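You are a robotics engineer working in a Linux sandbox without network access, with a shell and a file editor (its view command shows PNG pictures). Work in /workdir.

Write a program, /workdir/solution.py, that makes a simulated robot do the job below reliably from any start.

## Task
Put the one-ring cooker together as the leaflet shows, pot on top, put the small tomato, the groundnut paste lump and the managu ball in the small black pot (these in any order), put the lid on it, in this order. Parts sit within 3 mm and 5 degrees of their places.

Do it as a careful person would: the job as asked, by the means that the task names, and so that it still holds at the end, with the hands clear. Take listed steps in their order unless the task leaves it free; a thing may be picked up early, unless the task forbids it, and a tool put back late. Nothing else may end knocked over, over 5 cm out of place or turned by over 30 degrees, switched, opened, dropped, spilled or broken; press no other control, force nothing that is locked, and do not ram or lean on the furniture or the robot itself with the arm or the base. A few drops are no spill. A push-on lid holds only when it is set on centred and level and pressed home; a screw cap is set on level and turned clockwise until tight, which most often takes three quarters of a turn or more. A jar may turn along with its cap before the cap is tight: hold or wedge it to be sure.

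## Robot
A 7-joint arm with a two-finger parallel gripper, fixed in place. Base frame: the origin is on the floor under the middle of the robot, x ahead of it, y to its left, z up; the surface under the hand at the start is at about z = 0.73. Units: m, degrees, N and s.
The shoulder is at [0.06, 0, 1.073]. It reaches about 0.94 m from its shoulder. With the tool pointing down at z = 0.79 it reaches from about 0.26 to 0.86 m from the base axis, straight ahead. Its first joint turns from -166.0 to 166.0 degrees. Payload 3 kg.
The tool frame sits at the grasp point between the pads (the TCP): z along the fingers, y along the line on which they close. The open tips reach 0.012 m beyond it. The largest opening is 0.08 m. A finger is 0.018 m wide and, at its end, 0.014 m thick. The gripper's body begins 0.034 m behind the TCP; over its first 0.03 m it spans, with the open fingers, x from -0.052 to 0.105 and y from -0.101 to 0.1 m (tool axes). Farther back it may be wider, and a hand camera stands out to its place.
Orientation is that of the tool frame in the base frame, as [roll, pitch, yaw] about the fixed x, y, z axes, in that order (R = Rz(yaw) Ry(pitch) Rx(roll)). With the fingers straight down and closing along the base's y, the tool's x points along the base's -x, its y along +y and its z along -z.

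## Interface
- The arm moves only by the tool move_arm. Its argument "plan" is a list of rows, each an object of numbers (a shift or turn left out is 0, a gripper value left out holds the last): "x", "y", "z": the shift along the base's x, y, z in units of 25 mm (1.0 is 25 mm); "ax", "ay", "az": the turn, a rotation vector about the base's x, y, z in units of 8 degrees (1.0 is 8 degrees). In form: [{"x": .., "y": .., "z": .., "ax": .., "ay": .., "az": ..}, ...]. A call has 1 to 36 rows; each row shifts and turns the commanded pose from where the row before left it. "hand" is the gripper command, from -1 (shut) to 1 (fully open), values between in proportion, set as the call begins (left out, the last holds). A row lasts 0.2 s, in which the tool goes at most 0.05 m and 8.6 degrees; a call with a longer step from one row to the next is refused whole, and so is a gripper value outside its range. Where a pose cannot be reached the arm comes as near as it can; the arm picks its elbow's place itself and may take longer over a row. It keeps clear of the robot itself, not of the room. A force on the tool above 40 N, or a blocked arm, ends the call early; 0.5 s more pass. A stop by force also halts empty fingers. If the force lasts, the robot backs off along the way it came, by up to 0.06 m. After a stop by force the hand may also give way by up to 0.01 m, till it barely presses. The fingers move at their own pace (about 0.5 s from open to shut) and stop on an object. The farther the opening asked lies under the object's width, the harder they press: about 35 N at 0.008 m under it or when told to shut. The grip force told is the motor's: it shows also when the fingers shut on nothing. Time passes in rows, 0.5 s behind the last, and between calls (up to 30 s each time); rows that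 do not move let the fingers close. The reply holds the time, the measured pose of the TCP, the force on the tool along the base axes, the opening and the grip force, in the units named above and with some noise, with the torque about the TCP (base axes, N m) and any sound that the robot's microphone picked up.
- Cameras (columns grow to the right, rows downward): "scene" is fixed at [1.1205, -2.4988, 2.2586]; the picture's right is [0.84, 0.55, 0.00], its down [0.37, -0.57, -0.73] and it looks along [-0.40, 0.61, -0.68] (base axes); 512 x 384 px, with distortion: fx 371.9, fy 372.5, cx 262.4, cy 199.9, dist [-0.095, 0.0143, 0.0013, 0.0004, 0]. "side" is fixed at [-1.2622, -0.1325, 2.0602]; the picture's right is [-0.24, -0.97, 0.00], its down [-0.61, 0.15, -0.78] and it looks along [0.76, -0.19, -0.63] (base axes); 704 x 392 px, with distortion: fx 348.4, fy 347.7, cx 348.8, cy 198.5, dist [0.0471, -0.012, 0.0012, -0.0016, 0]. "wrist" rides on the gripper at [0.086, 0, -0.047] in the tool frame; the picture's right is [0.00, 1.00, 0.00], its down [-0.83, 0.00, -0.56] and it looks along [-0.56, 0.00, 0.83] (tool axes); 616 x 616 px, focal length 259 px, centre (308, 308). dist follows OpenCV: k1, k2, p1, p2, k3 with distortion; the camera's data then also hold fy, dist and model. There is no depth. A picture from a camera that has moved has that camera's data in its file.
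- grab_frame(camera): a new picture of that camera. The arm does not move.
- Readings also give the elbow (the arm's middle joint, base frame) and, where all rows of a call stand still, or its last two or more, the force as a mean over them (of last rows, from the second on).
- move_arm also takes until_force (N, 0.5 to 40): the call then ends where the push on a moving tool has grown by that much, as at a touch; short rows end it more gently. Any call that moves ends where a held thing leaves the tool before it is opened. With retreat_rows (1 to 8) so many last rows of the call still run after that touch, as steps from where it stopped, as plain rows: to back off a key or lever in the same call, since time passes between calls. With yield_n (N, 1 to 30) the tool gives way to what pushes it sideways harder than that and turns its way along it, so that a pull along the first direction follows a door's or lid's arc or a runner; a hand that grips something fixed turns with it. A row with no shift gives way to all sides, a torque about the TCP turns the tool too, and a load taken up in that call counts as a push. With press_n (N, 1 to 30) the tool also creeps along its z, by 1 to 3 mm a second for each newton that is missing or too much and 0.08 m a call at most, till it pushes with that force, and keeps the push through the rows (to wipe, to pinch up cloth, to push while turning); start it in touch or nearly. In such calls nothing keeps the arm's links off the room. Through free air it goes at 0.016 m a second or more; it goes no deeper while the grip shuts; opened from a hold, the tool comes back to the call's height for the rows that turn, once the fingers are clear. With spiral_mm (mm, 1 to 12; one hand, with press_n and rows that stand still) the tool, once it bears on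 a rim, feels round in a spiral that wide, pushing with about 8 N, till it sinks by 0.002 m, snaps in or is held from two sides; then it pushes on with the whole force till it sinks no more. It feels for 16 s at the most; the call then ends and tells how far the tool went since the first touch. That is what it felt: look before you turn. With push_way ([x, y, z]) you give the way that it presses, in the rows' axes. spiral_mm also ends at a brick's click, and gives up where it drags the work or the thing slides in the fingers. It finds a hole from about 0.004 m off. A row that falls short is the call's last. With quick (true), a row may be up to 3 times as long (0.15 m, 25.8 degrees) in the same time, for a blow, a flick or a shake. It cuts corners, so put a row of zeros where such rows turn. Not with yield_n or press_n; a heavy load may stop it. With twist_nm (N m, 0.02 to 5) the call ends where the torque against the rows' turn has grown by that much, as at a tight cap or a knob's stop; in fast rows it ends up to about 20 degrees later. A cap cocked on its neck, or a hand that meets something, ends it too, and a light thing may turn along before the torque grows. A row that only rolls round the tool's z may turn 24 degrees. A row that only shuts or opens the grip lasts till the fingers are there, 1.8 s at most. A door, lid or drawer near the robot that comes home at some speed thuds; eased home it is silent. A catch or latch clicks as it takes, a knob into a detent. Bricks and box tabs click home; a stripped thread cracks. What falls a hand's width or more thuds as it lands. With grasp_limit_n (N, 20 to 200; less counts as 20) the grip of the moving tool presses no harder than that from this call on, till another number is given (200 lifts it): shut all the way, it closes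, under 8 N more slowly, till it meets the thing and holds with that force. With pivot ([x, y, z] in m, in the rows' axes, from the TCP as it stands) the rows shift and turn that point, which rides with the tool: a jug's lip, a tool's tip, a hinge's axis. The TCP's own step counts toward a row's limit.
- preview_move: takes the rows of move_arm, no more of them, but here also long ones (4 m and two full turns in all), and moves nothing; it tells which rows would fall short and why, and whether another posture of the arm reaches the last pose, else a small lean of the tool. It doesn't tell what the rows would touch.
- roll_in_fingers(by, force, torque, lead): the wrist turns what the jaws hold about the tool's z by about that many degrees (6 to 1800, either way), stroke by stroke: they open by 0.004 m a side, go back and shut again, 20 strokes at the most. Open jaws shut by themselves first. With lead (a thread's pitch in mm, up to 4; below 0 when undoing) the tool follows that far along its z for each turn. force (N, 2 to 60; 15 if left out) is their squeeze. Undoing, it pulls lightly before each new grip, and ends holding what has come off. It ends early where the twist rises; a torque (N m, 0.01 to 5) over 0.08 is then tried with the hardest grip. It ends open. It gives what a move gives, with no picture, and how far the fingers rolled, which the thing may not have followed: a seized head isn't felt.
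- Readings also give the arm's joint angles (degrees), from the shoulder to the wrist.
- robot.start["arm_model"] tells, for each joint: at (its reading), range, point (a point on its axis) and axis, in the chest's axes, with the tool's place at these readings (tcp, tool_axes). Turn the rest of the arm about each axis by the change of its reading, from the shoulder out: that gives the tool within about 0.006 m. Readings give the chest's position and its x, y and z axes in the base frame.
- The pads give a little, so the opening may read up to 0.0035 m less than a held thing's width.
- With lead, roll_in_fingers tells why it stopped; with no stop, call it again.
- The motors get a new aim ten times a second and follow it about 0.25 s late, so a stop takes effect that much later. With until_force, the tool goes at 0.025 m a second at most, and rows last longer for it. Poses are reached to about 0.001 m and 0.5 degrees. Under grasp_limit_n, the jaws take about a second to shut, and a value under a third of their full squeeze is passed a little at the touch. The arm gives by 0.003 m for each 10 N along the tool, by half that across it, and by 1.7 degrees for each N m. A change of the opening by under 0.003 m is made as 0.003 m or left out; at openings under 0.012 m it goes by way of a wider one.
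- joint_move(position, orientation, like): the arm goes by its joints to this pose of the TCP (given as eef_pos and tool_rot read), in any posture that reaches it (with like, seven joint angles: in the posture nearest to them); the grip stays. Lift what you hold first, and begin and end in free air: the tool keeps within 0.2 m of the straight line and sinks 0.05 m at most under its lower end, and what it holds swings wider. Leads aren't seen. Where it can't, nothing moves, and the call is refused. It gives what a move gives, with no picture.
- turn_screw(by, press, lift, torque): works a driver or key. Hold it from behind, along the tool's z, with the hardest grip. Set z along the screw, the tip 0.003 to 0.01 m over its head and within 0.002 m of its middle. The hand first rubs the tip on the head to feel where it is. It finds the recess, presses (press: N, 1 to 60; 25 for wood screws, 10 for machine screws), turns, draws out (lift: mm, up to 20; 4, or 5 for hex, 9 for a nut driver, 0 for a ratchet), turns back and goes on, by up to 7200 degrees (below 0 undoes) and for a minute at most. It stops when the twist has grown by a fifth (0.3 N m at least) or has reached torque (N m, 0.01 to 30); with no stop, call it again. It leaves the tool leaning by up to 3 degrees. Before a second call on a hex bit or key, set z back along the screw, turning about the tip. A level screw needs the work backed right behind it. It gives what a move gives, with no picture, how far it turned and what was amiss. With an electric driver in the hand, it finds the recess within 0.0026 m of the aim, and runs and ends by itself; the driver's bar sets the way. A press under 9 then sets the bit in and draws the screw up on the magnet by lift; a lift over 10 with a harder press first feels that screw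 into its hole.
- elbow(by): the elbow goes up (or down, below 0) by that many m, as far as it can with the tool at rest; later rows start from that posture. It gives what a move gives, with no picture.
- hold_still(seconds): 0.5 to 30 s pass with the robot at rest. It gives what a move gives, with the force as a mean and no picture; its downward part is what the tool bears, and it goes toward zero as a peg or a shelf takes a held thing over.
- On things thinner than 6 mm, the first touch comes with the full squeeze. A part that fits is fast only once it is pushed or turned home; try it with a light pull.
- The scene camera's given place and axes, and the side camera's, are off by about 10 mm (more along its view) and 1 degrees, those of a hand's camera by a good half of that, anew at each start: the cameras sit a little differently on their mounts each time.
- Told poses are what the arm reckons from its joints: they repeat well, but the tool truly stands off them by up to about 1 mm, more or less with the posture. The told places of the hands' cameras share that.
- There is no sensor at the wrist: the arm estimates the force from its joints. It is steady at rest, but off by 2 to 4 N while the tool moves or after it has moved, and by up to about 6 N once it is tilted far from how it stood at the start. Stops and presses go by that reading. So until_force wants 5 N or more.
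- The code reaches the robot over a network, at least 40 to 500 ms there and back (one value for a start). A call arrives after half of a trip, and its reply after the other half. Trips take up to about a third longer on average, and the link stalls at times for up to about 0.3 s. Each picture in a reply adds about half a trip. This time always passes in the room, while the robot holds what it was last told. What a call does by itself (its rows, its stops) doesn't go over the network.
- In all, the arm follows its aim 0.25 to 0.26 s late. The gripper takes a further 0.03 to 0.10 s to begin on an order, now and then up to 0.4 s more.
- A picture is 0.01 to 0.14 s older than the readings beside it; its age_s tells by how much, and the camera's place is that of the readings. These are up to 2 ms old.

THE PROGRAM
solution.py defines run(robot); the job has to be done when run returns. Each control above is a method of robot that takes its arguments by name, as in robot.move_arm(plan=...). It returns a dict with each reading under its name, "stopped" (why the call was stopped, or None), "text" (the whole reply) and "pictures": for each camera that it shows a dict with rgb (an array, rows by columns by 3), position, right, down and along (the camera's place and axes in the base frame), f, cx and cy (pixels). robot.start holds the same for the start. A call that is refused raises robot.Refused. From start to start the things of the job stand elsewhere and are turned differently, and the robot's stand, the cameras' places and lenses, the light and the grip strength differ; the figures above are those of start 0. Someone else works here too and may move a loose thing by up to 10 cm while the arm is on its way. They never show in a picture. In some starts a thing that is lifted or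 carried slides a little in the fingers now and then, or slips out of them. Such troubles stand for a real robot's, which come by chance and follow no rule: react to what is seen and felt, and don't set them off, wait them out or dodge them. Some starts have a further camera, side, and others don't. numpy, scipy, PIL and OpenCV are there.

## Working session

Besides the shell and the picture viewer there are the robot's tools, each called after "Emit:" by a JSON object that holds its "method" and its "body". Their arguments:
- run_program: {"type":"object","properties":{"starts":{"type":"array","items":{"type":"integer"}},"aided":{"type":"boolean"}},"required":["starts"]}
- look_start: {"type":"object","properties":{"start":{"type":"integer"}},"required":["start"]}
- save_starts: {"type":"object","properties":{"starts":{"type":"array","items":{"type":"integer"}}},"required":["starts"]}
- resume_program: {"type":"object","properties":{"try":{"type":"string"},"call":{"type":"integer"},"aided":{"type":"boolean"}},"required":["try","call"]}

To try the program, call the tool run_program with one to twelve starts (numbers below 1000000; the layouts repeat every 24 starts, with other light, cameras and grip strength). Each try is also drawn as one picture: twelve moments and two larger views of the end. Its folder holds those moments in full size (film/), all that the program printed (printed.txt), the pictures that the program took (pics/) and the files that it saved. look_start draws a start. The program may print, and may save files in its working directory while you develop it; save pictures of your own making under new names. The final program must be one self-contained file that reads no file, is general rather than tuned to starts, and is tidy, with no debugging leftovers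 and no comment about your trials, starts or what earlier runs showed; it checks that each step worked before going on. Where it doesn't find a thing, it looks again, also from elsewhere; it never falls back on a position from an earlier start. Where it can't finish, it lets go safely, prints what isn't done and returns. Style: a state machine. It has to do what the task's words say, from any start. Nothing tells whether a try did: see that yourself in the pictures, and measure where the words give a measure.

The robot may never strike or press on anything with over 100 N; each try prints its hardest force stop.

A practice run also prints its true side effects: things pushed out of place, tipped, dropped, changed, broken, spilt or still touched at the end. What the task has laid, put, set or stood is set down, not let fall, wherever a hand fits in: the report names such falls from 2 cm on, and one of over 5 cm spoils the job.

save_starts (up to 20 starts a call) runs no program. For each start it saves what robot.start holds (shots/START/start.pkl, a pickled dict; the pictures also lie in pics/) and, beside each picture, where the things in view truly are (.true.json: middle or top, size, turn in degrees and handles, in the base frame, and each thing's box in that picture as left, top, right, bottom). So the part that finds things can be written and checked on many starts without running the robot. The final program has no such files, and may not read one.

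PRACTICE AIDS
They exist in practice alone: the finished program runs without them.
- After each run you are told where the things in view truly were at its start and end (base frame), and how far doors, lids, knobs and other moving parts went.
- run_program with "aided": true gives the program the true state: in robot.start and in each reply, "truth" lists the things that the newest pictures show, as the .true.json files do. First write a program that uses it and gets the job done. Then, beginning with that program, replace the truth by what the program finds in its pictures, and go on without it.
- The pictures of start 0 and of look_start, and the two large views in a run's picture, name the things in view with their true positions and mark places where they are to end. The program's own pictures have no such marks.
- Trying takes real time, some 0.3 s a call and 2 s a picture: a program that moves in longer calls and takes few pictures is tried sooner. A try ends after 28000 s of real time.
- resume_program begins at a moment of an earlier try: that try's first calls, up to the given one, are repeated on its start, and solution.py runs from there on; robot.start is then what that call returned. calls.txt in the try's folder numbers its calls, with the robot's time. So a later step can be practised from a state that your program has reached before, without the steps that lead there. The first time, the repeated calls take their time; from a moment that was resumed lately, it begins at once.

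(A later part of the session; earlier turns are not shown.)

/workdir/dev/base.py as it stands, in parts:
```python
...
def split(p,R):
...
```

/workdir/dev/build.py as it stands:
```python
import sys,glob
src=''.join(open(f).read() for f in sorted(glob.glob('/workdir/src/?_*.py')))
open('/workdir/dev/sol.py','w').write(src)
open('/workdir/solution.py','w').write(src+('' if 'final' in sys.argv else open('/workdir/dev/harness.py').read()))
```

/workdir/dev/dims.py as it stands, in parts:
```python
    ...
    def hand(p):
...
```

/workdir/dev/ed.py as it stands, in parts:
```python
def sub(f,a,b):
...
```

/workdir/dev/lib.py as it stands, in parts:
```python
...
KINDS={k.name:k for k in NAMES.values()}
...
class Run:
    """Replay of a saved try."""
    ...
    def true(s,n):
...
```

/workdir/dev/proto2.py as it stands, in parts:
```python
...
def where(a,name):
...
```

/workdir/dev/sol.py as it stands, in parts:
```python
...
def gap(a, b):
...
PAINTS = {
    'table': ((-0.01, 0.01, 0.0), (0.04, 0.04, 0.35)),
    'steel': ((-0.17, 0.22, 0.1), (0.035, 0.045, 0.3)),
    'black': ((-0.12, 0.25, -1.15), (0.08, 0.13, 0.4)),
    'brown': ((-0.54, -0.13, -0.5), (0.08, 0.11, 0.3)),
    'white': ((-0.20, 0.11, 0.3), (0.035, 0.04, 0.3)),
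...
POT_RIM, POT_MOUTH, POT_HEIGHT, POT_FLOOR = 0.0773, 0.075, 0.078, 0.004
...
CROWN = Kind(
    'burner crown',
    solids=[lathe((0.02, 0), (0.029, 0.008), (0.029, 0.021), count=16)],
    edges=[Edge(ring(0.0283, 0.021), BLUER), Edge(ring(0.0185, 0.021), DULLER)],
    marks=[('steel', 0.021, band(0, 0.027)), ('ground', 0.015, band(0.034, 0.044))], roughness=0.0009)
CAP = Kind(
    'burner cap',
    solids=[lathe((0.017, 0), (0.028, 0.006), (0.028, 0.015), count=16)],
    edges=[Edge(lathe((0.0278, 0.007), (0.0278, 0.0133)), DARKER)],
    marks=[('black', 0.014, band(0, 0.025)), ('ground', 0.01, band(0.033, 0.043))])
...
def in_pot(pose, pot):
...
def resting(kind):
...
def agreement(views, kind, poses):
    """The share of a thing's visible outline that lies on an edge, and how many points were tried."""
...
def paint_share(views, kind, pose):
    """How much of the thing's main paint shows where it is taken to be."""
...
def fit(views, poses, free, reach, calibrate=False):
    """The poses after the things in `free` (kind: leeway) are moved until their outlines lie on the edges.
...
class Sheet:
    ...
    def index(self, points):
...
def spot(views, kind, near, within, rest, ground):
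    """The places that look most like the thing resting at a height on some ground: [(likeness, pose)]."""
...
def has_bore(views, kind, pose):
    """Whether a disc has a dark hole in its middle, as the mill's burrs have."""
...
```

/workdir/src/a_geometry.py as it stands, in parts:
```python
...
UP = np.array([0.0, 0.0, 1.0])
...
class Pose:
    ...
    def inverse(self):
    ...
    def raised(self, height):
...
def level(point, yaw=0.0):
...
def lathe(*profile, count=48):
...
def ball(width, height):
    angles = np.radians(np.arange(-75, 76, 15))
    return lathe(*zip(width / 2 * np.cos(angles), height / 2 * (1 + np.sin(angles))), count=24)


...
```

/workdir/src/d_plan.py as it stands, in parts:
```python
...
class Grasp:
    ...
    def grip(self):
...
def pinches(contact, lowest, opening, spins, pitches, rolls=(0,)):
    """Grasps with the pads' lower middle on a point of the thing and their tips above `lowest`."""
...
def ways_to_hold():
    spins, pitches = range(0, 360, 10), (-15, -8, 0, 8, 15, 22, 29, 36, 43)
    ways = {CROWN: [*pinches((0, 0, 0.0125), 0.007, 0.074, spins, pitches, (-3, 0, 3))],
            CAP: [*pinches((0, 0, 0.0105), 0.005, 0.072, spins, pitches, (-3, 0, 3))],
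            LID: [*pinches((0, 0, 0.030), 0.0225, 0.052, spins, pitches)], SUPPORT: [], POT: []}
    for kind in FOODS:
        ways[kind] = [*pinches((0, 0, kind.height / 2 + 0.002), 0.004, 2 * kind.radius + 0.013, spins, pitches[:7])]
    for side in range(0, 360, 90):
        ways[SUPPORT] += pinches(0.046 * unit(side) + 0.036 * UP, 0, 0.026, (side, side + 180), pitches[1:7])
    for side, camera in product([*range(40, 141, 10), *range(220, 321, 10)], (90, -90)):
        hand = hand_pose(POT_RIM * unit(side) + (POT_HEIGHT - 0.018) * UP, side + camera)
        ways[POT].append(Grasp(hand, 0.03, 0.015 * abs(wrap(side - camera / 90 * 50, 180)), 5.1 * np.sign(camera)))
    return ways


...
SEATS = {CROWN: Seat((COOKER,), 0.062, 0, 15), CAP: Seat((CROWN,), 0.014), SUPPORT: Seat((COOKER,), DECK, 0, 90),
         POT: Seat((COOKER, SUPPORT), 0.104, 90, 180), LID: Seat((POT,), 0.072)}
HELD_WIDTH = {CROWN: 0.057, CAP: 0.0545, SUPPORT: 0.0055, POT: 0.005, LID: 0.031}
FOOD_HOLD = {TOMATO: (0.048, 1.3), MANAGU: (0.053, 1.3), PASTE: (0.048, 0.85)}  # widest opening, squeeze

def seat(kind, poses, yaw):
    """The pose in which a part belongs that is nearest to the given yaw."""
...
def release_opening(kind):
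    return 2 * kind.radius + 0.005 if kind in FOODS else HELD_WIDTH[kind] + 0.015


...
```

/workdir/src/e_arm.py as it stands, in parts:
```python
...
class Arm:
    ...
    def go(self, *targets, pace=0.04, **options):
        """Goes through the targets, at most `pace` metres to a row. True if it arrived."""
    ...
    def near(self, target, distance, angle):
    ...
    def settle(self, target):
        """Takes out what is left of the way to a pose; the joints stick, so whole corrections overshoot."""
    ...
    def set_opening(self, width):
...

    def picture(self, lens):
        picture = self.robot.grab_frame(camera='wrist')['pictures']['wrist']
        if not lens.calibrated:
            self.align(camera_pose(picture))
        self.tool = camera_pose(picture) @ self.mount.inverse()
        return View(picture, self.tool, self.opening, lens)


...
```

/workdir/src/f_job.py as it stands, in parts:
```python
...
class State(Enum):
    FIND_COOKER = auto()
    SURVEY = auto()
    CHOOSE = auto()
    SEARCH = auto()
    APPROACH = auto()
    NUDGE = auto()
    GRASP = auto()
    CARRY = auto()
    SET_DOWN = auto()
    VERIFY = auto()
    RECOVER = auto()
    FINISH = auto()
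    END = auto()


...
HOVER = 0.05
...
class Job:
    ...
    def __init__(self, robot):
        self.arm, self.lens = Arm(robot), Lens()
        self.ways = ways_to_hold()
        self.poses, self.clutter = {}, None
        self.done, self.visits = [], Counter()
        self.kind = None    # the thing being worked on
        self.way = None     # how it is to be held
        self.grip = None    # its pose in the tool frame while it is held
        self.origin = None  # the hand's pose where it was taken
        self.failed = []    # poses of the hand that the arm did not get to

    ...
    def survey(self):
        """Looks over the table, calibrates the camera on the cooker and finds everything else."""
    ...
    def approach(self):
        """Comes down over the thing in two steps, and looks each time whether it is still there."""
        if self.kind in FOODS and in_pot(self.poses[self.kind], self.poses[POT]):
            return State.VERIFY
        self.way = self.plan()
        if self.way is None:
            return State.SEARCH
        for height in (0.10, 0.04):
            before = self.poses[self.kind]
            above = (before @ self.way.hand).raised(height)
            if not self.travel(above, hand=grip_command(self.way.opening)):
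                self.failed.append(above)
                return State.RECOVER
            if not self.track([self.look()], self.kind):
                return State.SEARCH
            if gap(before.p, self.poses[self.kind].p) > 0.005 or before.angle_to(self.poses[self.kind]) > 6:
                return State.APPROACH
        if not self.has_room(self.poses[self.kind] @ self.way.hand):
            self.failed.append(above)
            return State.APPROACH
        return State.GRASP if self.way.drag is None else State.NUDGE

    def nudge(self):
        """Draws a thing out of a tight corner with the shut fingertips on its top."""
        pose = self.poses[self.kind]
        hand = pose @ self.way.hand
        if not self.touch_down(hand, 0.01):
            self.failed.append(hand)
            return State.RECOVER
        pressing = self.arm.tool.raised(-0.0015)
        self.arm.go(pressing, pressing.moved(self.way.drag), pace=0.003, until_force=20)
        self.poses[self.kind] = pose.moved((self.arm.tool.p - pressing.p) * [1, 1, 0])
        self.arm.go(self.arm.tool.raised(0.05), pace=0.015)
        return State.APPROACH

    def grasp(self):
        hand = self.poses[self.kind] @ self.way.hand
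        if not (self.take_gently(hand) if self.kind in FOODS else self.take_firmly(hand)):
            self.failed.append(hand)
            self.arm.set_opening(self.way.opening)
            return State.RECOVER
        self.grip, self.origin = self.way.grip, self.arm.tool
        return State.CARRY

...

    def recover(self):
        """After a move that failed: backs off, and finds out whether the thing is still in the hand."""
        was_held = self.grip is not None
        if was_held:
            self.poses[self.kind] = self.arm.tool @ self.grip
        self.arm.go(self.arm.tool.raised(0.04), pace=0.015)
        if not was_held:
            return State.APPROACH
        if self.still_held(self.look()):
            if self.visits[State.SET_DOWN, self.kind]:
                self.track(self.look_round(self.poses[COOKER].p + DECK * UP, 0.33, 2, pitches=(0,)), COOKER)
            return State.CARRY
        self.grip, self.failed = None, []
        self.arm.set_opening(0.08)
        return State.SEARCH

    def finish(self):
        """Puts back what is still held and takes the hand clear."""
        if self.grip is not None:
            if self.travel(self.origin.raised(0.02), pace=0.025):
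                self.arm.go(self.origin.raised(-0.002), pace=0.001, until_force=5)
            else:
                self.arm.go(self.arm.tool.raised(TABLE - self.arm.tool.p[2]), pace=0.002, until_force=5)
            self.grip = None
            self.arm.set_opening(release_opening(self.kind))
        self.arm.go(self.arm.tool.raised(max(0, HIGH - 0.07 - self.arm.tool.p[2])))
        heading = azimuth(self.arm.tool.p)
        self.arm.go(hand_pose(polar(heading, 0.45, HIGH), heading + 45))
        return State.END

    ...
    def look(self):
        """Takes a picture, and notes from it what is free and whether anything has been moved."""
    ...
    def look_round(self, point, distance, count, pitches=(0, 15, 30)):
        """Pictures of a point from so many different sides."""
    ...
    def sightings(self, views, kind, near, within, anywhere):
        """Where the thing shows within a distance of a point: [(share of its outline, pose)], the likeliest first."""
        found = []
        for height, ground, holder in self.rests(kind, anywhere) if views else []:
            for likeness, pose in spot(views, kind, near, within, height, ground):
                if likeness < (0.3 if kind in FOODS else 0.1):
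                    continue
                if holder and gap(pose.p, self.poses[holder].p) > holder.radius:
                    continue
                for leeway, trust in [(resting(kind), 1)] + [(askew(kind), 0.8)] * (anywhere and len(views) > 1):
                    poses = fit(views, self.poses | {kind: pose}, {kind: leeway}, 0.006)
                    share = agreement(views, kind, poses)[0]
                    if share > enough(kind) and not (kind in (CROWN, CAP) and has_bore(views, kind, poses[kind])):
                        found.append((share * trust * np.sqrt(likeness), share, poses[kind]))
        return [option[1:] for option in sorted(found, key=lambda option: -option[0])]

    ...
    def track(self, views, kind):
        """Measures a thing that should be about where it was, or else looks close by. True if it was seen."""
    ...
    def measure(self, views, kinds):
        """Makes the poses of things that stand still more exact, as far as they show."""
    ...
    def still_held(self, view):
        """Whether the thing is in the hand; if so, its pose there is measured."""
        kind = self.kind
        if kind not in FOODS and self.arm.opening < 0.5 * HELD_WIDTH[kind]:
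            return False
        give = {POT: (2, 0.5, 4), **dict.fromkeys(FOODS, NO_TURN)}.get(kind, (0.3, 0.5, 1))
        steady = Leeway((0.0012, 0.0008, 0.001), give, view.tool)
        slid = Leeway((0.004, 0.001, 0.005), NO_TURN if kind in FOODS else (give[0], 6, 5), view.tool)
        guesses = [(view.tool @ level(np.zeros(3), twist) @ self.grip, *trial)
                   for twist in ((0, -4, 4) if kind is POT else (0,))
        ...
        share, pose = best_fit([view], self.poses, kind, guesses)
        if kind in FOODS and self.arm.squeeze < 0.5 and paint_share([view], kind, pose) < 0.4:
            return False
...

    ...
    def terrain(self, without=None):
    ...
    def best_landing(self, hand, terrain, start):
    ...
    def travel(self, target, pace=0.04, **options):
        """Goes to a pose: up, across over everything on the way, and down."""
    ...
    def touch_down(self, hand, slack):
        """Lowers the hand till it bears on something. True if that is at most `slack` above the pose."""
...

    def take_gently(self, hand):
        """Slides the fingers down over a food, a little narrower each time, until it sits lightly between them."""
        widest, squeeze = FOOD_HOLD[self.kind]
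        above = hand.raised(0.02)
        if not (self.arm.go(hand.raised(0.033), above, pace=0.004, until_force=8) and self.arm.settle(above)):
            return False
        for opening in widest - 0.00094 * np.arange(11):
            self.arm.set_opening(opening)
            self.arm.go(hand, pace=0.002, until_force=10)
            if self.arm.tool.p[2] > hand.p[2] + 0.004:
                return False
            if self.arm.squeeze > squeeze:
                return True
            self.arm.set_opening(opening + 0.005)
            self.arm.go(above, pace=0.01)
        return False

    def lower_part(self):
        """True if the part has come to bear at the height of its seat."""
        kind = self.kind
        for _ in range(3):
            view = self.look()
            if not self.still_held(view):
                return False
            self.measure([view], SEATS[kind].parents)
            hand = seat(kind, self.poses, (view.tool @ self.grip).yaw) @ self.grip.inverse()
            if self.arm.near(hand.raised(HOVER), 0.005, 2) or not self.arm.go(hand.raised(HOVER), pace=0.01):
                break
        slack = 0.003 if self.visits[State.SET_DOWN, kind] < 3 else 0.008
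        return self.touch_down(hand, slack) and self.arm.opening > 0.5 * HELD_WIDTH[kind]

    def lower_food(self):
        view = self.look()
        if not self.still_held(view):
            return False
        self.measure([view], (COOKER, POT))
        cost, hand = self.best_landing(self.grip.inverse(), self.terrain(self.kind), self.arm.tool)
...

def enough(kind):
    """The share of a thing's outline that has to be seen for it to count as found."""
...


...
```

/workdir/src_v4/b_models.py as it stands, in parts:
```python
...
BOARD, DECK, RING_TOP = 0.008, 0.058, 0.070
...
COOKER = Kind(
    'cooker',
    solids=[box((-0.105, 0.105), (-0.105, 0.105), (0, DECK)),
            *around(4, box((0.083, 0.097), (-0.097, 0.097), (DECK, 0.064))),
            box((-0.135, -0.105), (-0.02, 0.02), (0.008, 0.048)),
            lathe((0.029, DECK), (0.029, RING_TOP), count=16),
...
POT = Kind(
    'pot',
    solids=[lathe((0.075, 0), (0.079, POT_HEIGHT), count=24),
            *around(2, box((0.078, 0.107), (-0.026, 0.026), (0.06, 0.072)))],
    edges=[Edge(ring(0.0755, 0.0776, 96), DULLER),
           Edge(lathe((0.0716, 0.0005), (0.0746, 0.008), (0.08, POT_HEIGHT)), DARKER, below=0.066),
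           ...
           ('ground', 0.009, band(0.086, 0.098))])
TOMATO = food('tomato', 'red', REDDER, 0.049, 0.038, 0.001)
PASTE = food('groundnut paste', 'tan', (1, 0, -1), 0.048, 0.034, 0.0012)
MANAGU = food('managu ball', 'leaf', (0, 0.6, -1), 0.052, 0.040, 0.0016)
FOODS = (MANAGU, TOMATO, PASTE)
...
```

```bash
cd /workdir/dev; cat t_food.py; cat ed.py; grep -h -B0 "held True" ../runs/018_*/log.txt ../runs/024_*/log.txt | wc -l; for k in managu tomato groundnut; do echo $k; for f in ../runs/018_*/log.txt ../runs/024_*/log.txt; do grep -A3 "== carry $k.*SET_DOWN" $f | grep "held True" | sed 's/.*slid/slid/' ; done; done | cut -c1-90
```

```text
import re,glob,sys
name=sys.argv[2] if len(sys.argv)>2 else 'groundnut paste'
for f in sorted(glob.glob(f'/workdir/runs/{sys.argv[1]}_start*/log.txt')):
    L=open(f).read().split('\n'); print(f.split('/')[-2])
    for i,l in enumerate(L):
        if l.startswith(f'== approach {name} -> GRASP'):
            o=[]
            for m in L[i+1:]:
                if m.startswith('== set_down') or m.startswith('== recover') or '-> SEARCH' in m: o.append(m[3:12]+m[m.index('->'):m.index('->')+10]); break
                g=re.search(r"(?:'hand': ([-0-9.]+)\})?\s+\[[^\]]*\] s(\S+) p(\S+) r\S+ w(\S+) g(\S+) F",m)
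                if g:
                    h=re.search(r"'hand': ([-0-9.]+)",m)
                    if h:
                        a=(float(h[1])+1)*40
                        if o and isinstance(last,float) and a>last: last=a; continue
                        last=a
                        if a<(48.5 if 'paste' in name else 60): o.append(f"{a:.1f}>{float(g[4])*1000:.1f}/{g[5]}{'!' if 'STOP' in m else ''}")
                    else:
                        last=None
                        if any('>' in x for x in o): o.append(f"({float(g[4])*1000:.1f}/{g[5]}{'!' if 'STOP' in m else ''})")
            print('   ',' '.join(o))
def sub(f,a,b):
    f='/workdir/'+f; s=open(f).read(); assert s.count(a)==1,(f,a,s.count(a)); open(f,'w').write(s.replace(a,b))
341
managu
slid [0.2 0.  0.2] 0.90/51 c0.75 err[-2.8, -1.3, -0.3] dy-0.0 tt0
slid [ 0.3 -0.1  0.3] 0.76/46 c0.63 err[-4.6, -0.3, -0.6] dy7.2 tt0
slid [0.4 0.1 0.6] 0.82/49 c0.84 err[-4.4, -1.9, -1.5] dy0.0 tt0
slid [0.6 0.2 0.8] 0.87/52 c0.61 err[-3.3, -2.0, -1.0] dy4.9 tt0
slid [0.1 0.  0.1] 0.94/34 c0.82 err[-2.5, -4.7, -0.8] dy3.1 tt8
slid [0.5 0.2 0.9] 0.90/51 c0.83 err[-1.6, -3.8, -0.9] dy3.1 tt0
slid [-0.3 -0.1 -0.2] 0.79/53 c0.74 err[1.3, -4.2, -0.4] dy2.0 tt0
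slid [ 0.5 -0.1  0.4] 0.77/60 c0.60 err[-3.6, -0.6, -0.6] dy0.0 tt1
slid [0.6 0.1 0.7] 0.93/45 c0.75 err[-0.2, -3.6, -1.2] dy-4.0 tt0
slid [0.6 0.  0.6] 0.68/47 c0.57 err[-2.2, 1.9, -0.5] dy-6.9 tt1
slid [ 0.2 -0.   0.6] 0.91/32 c0.80 err[-3.6, -1.5, -2.1] dy3.9 tt0
slid [ 2.6  0.  -3.9] 0.57/46 c0.33 err[-6.0, 4.6, 8.6] dy1.3 tt33
slid [ 0.1  0.  -0.1] 0.60/47 c0.58 err[-1.2, 0.7, 1.0] dy0.8 tt1
slid [1.3 0.  2.4] 0.80/35 c0.50 err[-1.9, 3.5, -2.4] dy-5.0 tt0
tomato
slid [ 4.2 -0.6 -4.1] 0.98/47 c0.89 err[-3.8, -6.0, 3.9] dy-4.9 tt0
slid [ 4.7 -0.2 -3.4] 0.93/45 c0.87 err[-4.1, -6.3, 2.8] dy5.1 tt0
slid [0.4 0.3 0.4] 0.63/43 c0.88 err[-3.5, 1.5, -0.1] dy-4.9 tt1
slid [ 4.7  0.3 -2.1] 1.00/49 c0.80 err[-5.5, 4.3, 3.3] dy-1.0 tt3
slid [ 0.3  0.  -0.1] 0.78/37 c0.94 err[-2.4, 1.0, 0.5] dy-2.1 tt0
slid [0.3 0.2 0.3] 0.83/46 c0.96 err[-3.6, -0.1, 0.1] dy-1.0 tt9
slid [0.3 0.  0.1] 0.72/47 c0.83 err[-2.4, 0.9, -0.8] dy-1.1 tt1
slid [ 4.7  0.4 -4.2] 0.96/53 c0.79 err[-7.8, 3.1, 3.7] dy-5.1 tt0
slid [ 0.1  0.  -0.1] 0.84/38 c0.96 err[-3.9, 1.6, -0.5] dy5.0 tt1
slid [0.4 0.3 0.2] 0.84/43 c0.92 err[-2.6, 0.9, -1.0] dy4.7 tt0
slid [-0.1  0.  -0.5] 0.86/36 c0.88 err[-2.3, -2.0, 1.1] dy-2.0 tt1
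slid [ 5.8 -0.4 -2.6] 0.84/45 c0.89 err[-2.7, -5.8, 3.9] dy-1.7 tt6
slid [ 0.3  0.1 -0.2] 0.80/41 c0.91 err[0.6, -5.2, 2.4] dy7.1 tt9
slid [ 4.5  0.6 -3.8] 0.86/44 c0.90 err[-0.4, -6.1, 3.2] dy-5.9 tt2
groundnut
slid [ 0.  -0.  -0.1] 0.65/43 c0.25 err[-1.4, -0.2, -0.1] dy0.1 tt0
slid [-0.  -0.1 -0.3] 0.68/38 c0.18 err[-0.7, 0.4, -0.2] dy-2.2 tt1
slid [ 0.3 -0.   0.1] 0.89/44 c0.84 err[-2.1, -1.1, -0.6] dy0.2 tt1
slid [0.2 0.1 0.1] 0.61/41 c0.94 err[-1.5, -1.5, -0.1] dy-4.1 tt152
slid [ 0.4 -0.1  0. ] 1.00/39 c0.84 err[-0.9, 2.3, -0.4] dy2.9 tt1
slid [ 0.2  0.  -0. ] 0.82/44 c0.93 err[-2.1, 3.1, -0.2] dy3.0 tt0
slid [ 0.1  0.1 -0.1] 0.82/50 c0.61 err[-2.1, -1.2, 0.0] dy2.9 tt0
slid [ 0.1  0.1 -0.1] 1.00/49 c0.92 err[-0.6, -2.2, -0.4] dy-0.3 tt0
slid [-0.  -0.1 -0.2] 0.68/40 c0.81 err[-2.9, -0.8, -0.3] dy-4.1 tt0
slid [-0.1 -0.  -0.1] 0.66/38 c0.45 err[-0.0, -1.0, -0.3] dy1.0 tt0
slid [ 5.  -0.4  0.9] 1.00/44 c0.61 err[-1.5, -4.1, 2.2] dy4.1 tt1
slid [ 0.1  0.  -0. ] 0.79/43 c0.65 err[-2.5, -2.3, 0.4] dy-1.1 tt0
```

```bash
cd /workdir; rm -rf src_v5; cp -r src src_v5; cd dev; cat > e1.py <<'E'
from ed import sub
sub('src/a_geometry.py','''    angles = np.radians(np.arange(-75, 76, 15))
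    return lathe(*zip(width / 2 * np.cos(angles), height / 2 * (1 + np.sin(angles))), count=24)
''','''    """A ball that has sagged a little: its lower half is fuller than its upper."""
    angles = np.radians(np.arange(-75, 76, 15))
    power = np.where(angles < 0, 0.6, 1)
    rise = np.sign(angles) * abs(np.sin(angles)) ** power
    return lathe(*zip(width / 2 * np.cos(angles) ** power, height / 2 * (1 + rise)), count=24)
''')
sub('src/b_models.py',"REDDER, 0.049, 0.038, 0.001)","REDDER, 0.049, 0.039, 0.001)")
sub('src/b_models.py',"(1, 0, -1), 0.048, 0.034, 0.0012)","(1, 0, -1), 0.048, 0.0335, 0.0012)")
sub('src/b_models.py',"(0, 0.6, -1), 0.052, 0.040, 0.0016)","(0, 0.6, -1), 0.051, 0.0365, 0.0016)")
sub('src/d_plan.py',"pinches((0, 0, kind.height / 2 + 0.002), 0.004, 2 * kind.radius + 0.013,","pinches((0, 0, 0.0175), 0.004, 2 * kind.radius + 0.014,")
sub('src/d_plan.py',"FOOD_HOLD = {TOMATO: (0.048, 1.3), MANAGU: (0.053, 1.3), PASTE: (0.048, 0.85)}","FOOD_HOLD = {TOMATO: (0.049, 1.0), MANAGU: (0.054, 1.0), PASTE: (0.049, 0.55)}")
sub('src/d_plan.py',"return 2 * kind.radius + 0.005 if","return 2 * kind.radius + 0.006 if")
sub('src/e_arm.py','''    def picture(self''','''    def steady_squeeze(self):
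        """The grip force as a mean of several readings."""
        return np.mean([self.squeeze, *(self.robot.hold_still(seconds=0.5)['finger_force'] for _ in range(3))])

    def picture(self''')
f='src/f_job.py'
sub(f,'''    SET_DOWN = auto()
''','''    LINE_UP = auto()
    SET_DOWN = auto()
''')
sub(f,'''    FINISH = auto()
''','''    LOSS = auto()
    FINISH = auto()
''')
sub(f,'''        self.failed = []    # poses''','''        self.goal = None    # the hand's pose where it is to be let go
        self.failed = []    # poses''')
sub(f,"self.grip, self.origin = self.way.grip, self.arm.tool","self.grip, self.origin = self.way.grip, hand")
sub(f,'''            return State.RECOVER
        return State.SET_DOWN

    def set_down(self):
        """Lines the held thing up over its place by sight, lowers it until it is there and lets go."""
''','''            return State.RECOVER
        return State.LINE_UP

    def line_up(self):
        """Measures the held thing and its place by sight, until the one is over the other."""
        kind = self.kind
        for _ in range(3):
            view = self.look()
            if not self.still_held(view):
                return State.LOSS
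            if kind in FOODS:
                self.measure([view], (COOKER, POT))
                self.goal = self.best_landing(self.grip.inverse(), self.terrain(kind), self.arm.tool)[1]
            else:
                self.measure([view], SEATS[kind].parents)
                self.goal = seat(kind, self.poses, (view.tool @ self.grip).yaw) @ self.grip.inverse()
            if self.goal and self.arm.near(self.goal.raised(HOVER), 0.005, 2):
                break
            if not (self.goal and self.travel(self.goal.raised(HOVER), pace=0.01)):
                return State.RECOVER
        return State.SET_DOWN

    def set_down(self):
        """Lowers the held thing until it is in its place, and lets go."""
''')
s=open('/workdir/'+f).read()
a=s.index('    def recover(self):'); b=s.index('    def finish(self):')
s=s[:a]+'''    def recover(self):
        """After a move that failed: backs off, and finds out whether the thing is still in the hand."""
        self.arm.go(self.arm.tool.raised(0.04), pace=0.015)
        if self.grip is None:
            return State.APPROACH
        if not self.still_held(self.look()):
            return State.LOSS
        if self.visits[State.SET_DOWN, self.kind]:
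            self.track(self.look_round(self.poses[COOKER].p + DECK * UP, 0.33, 2, pitches=(0,)), COOKER)
        return State.CARRY

    def loss(self):
        """The thing has slipped out of the hand, and is sought from there."""
        self.grip, self.failed = None, []
        self.arm.set_opening(0.08)
        return State.SEARCH

'''+s[b:]
a=s.index('    def take_gently(self'); b=s.index('def enough(kind)')
s=s[:a]+'''    def take_gently(self, hand):
        """Slides the fingers down over a food, a little narrower each time, until they lift it.

        Jaws that close on a thing press too hard for these, so they are only set while they are above it.
        """
        widest, squeeze = FOOD_HOLD[self.kind]
        if not (self.arm.go(hand.raised(0.033), hand, pace=0.004, until_force=8) and self.arm.settle(hand)):
            return False
        self.arm.set_opening(widest)
        for opening in widest - 0.00094 * np.arange(2, 12):
            self.arm.set_opening(opening + 0.007)
            self.arm.go(hand.raised(0.022), pace=0.01)
            self.arm.set_opening(opening)
            self.arm.go(hand, pace=0.002, until_force=14)
            if self.arm.tool.p[2] > hand.p[2] + 0.004:
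                return False
            if self.arm.squeeze > squeeze / 2:
                self.arm.go(hand.raised(0.008), pace=0.002)
                if self.arm.steady_squeeze() > squeeze:
                    return True
                self.arm.go(hand, pace=0.002, until_force=8)
        return False

    def lower_part(self):
        """True if the part has come to bear at the height of its seat."""
        slack = 0.003 if self.visits[State.SET_DOWN, self.kind] < 3 else 0.008
        return self.touch_down(self.goal, slack) and self.arm.opening > 0.5 * HELD_WIDTH[self.kind]

    def lower_food(self):
        """True if the hand has gone about as deep into the pot as it can."""
        if self.arm.go(self.goal.raised(0.012), pace=0.004, until_force=7):
            self.arm.go(self.goal.raised(-0.0025), pace=0.0015, until_force=5)
        return self.arm.tool.p[2] - self.goal.p[2] < 0.012


'''+s[b:]
open('/workdir/'+f,'w').write(s)
sub(f,"if kind in FOODS and self.arm.squeeze < 0.5 and paint_share([view], kind, pose) < 0.4:","if kind in FOODS and share < 0.5 and self.arm.steady_squeeze() < 0.3:")
E
python3 e1.py; python3 build.py; grep -n "class Pose" -A12 ../src/a_geometry.py
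cat > t_fb2.py <<'E'
from lib import *
import re,os
E={k:[] for k in FOODS}; A={k:[] for k in FOODS}
for d in sorted(glob.glob('/workdir/runs/018_*')+glob.glob('/workdir/runs/024_*')):
    if not os.path.exists(d+'/survey.pkl'): continue
    a,b=os.path.basename(d).split('_start'); R=Run(f'{int(a)}:{b}'); L=open(R.dir+'/log.txt').read().split('\n')
    seen=set()
    for i,l in enumerate(L):
        m=re.match(r'== approach (managu ball|tomato|groundnut paste) -> GRASP',l)
        if m and m.group(1) not in seen:
            seen.add(m.group(1)); k=KINDS[m.group(1)]; e=[]
            for n in [int(re.match(r'  #(\d+)',x).group(1)) for x in L[i-10:i] if 'PIC' in x][-2:]:
                v=R.view(n); T=R.true(n)
                if k not in T: continue
                T[k]=level([*T[k].p[:2],0.738],0)
                P=fit([v],T,{k:resting(k)},0.006); e+=list(((P[k].p-T[k].p)@v.tool.R)[:2]*1000)+[agreement([v],k,P)[0]]
            if len(e)==6: E[k].append(e)
for k in FOODS: print(k.name,len(E[k]),np.mean(E[k],0).round(2),np.std(E[k],0).round(2))
E
python3 t_fb2.py
```

```text
58:class Pose:
59-    p: np.ndarray
60-    R: np.ndarray = field(default_factory=lambda: np.eye(3))
61-
62-    def __matmul__(self, other):
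63-        return Pose(self(other.p), self.R @ other.R)
64-
65-    def __call__(self, points):
66-        return np.asarray(points) @ self.R.T + self.p
67-
68-    def inverse(self):
69-        back = np.linalg.inv(self.R)
70-        return Pose(-back @ self.p, back)
managu ball 14 [ 0.48 -0.03  0.99  0.41 -0.01  0.93] [0.7  0.94 0.01 0.93 0.99 0.08]
tomato 14 [ 0.04 -0.21  1.   -0.23 -0.15  0.99] [0.85 0.65 0.01 0.74 0.67 0.01]
groundnut paste 13 [ 0.4   0.05  1.    0.05 -0.03  1.  ] [0.74 0.65 0.01 0.7  0.54 0.  ]
```

```bash
cd /workdir/dev; cat > t_inpot.py <<'E'
from lib import *
import re,os
rows={}
for d in sorted(sum((glob.glob(f'/workdir/runs/{n}_*') for n in sys.argv[1:]),[])):
    if not os.path.exists(d+'/survey.pkl'): continue
    a,b=os.path.basename(d).split('_start'); R=Run(f'{int(a)}:{b}'); L=open(R.dir+'/log.txt').read().split('\n')
    for i,l in enumerate(L):
        m=re.match(r'== verify (managu ball|tomato|groundnut paste) ->',l)
        if m:
            n=[int(re.match(r'  #(\d+)',x).group(1)) for x in L[i-14:i] if 'PIC' in x][-1]
            v=R.view(n); T=R.true(n); T={k:p for k,p in T.items() if k in (COOKER,POT,*FOODS)}
            if POT not in T: continue
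            for k in FOODS:
                there=k in T and in_pot(T[k],T[POT])
                ground=tuple(set(PAINTS)-{k.marks[0][0]})
                like,pose=spot([v],k,T[POT].p,0.06,T[POT].p[2]+POT_FLOOR,ground)[0]
                P=fit([v],T|{k:pose},{k:resting(k)},0.006)
                rows.setdefault((k.name,there),[]).append((round(float(like),2),round(float(agreement([v],k,P)[0]),2),round(float(paint_share([v],k,P[k])),2))+((round(1000*gap(P[k].p,T[k].p)),) if there else ()))
for k,v in sorted(rows.items()): print(k,sorted(v) if k[1] else sorted(v)[::-1][:6])
E
python3 t_inpot.py 018 024
```

```text
('groundnut paste', np.False_) [(0.01, 0.52, 0.01), (0.01, 0.24, 0.01), (0.01, 0.16, 0.01), (0.01, 0.12, 0.01), (0.01, 0.12, 0.01), (0.01, 0.08, 0.01)]
('groundnut paste', np.True_) [(0.37, 1.0, 0.44, 1), (0.57, 0.77, 0.63, 4), (0.6, 1.0, 0.7, 1), (0.7, 1.0, 0.78, 2), (0.71, 1.0, 0.74, 1), (0.78, 1.0, 0.78, 2), (0.79, 1.0, 0.84, 1), (0.81, 1.0, 0.9, 1), (0.83, 0.96, 0.9, 1), (0.86, 1.0, 0.86, 2), (0.86, 1.0, 0.92, 2), (0.88, 0.97, 0.9, 3)]
('managu ball', np.True_) [(0.5, 0.61, 0.61, 0), (0.5, 0.69, 0.65, 2), (0.51, 0.69, 0.61, 2), (0.55, 0.75, 0.63, 1), (0.57, 0.61, 0.55, 1), (0.58, 0.3, 0.69, 0), (0.58, 0.69, 0.59, 1), (0.59, 0.37, 0.69, 1), (0.6, 0.62, 0.74, 0), (0.6, 0.86, 0.63, 1), (0.61, 0.47, 0.68, 0), (0.61, 0.59, 0.72, 0), (0.61, 0.92, 0.66, 3), (0.62, 0.59, 0.75, 0), (0.62, 0.62, 0.72, 3), (0.63, 0.52, 0.63, 3), (0.63, 0.56, 0.73, 3), (0.63, 0.75, 0.72, 0), (0.65, 0.78, 0.74, 1), (0.66, 0.73, 0.69, 1), (0.66, 0.79, 0.66, 1), (0.67, 0.53, 0.76, 2), (0.67, 0.59, 0.76, 1), (0.67, 0.66, 0.72, 3), (0.67, 0.73, 0.74, 2), (0.67, 0.75, 0.76, 2), (0.68, 0.55, 0.74, 3), (0.68, 0.65, 0.65, 2), (0.68, 0.78, 0.76, 1), (0.68, 0.79, 0.78, 1), (0.68, 0.8, 0.7, 2), (0.69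, 0.59, 0.63, 2), (0.69, 0.87, 0.66, 1), (0.7, 0.66, 0.63, 1), (0.7, 0.9, 0.71, 2), (0.72, 0.89, 0.69, 1), (0.75, 0.87, 0.75, 2), (0.78, 0.61, 0.84, 2), (0.82, 0.71, 0.87, 2), (0.83, 0.58, 0.87, 2)]
('tomato', np.False_) [(0.02, 0.0, 0.03), (0.02, 0.0, 0.02), (0.02, 0.0, 0.02), (0.02, 0.0, 0.02), (0.02, 0.0, 0.02), (0.02, 0.0, 0.02)]
('tomato', np.True_) [(0.57, 1.0, 0.73, 2), (0.61, 1.0, 0.76, 1), (0.63, 1.0, 0.73, 1), (0.64, 1.0, 0.79, 1), (0.65, 1.0, 0.7, 2), (0.65, 1.0, 0.74, 0), (0.65, 1.0, 0.83, 0), (0.65, 1.0, 0.83, 2), (0.67, 1.0, 0.73, 1), (0.67, 1.0, 0.75, 1), (0.67, 1.0, 0.75, 1), (0.67, 1.0, 0.83, 0), (0.68, 1.0, 0.73, 1), (0.68, 1.0, 0.76, 2), (0.68, 1.0, 0.77, 2), (0.69, 1.0, 0.77, 1), (0.69, 1.0, 0.77, 1), (0.69, 1.0, 0.77, 2), (0.71, 1.0, 0.79, 1), (0.71, 1.0, 0.82, 1), (0.72, 0.98, 0.83, 1), (0.72, 1.0, 0.78, 1), (0.73, 0.97, 0.78, 1), (0.73, 1.0, 0.78, 1), (0.74, 1.0, 0.77, 1), (0.74, 1.0, 0.82, 1)]
```

```bash
cd /workdir/dev; cat > t_empty.py <<'E'
from lib import *
import re,os
o={k.name:[] for k in FOODS}
for d in sorted(glob.glob('/workdir/runs/018_*')+glob.glob('/workdir/runs/024_*')):
    if not os.path.exists(d+'/survey.pkl'): continue
    a,b=os.path.basename(d).split('_start'); R=Run(f'{int(a)}:{b}'); L=open(R.dir+'/log.txt').read().split('\n')
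    for i,l in enumerate(L):
        if l.startswith('== verify pot ->'):
            for n in [int(re.match(r'  #(\d+)',x).group(1)) for x in L[i-14:i] if 'PIC' in x][-2:]:
                v=R.view(n); T=R.true(n)
                for k in FOODS:
                    o[k.name].append(round(float(spot([v],k,T[POT].p,0.06,T[POT].p[2]+POT_FLOOR,tuple(set(PAINTS)-{k.marks[0][0]}))[0][0]),2))
for k,v in o.items(): print(k,sorted(v)[::-1][:10])
E
python3 t_empty.py
cat > e2.py <<'E'
from ed import sub
f='src/f_job.py'
sub(f,"if likeness < (0.3 if kind in FOODS else 0.1):","if likeness < (0.2 if holder is POT else 0.3 if kind in FOODS else 0.1):")
sub(f,'''                    if share > enough(kind) and not (kind in (CROWN, CAP) and has_bore(views, kind, poses[kind])):
''','''                    if kind in (CROWN, CAP) and has_bore(views, kind, poses[kind]):
                        continue
                    if share > enough(kind) or holder is POT:  # in the black pot the colour alone tells
''')
E
python3 e2.py; python3 build.py
```

```text
managu ball [0.02, 0.02, 0.02, 0.02, 0.02, 0.01, 0.01, 0.01, 0.01, 0.01]
tomato [0.02, 0.01, 0.01, 0.01, 0.01, 0.01, 0.01, 0.0, 0.0, 0.0]
groundnut paste [0.01, 0.01, 0.0, 0.0, 0.0, 0.0, 0.0, 0.0, 0.0, 0.0]
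```

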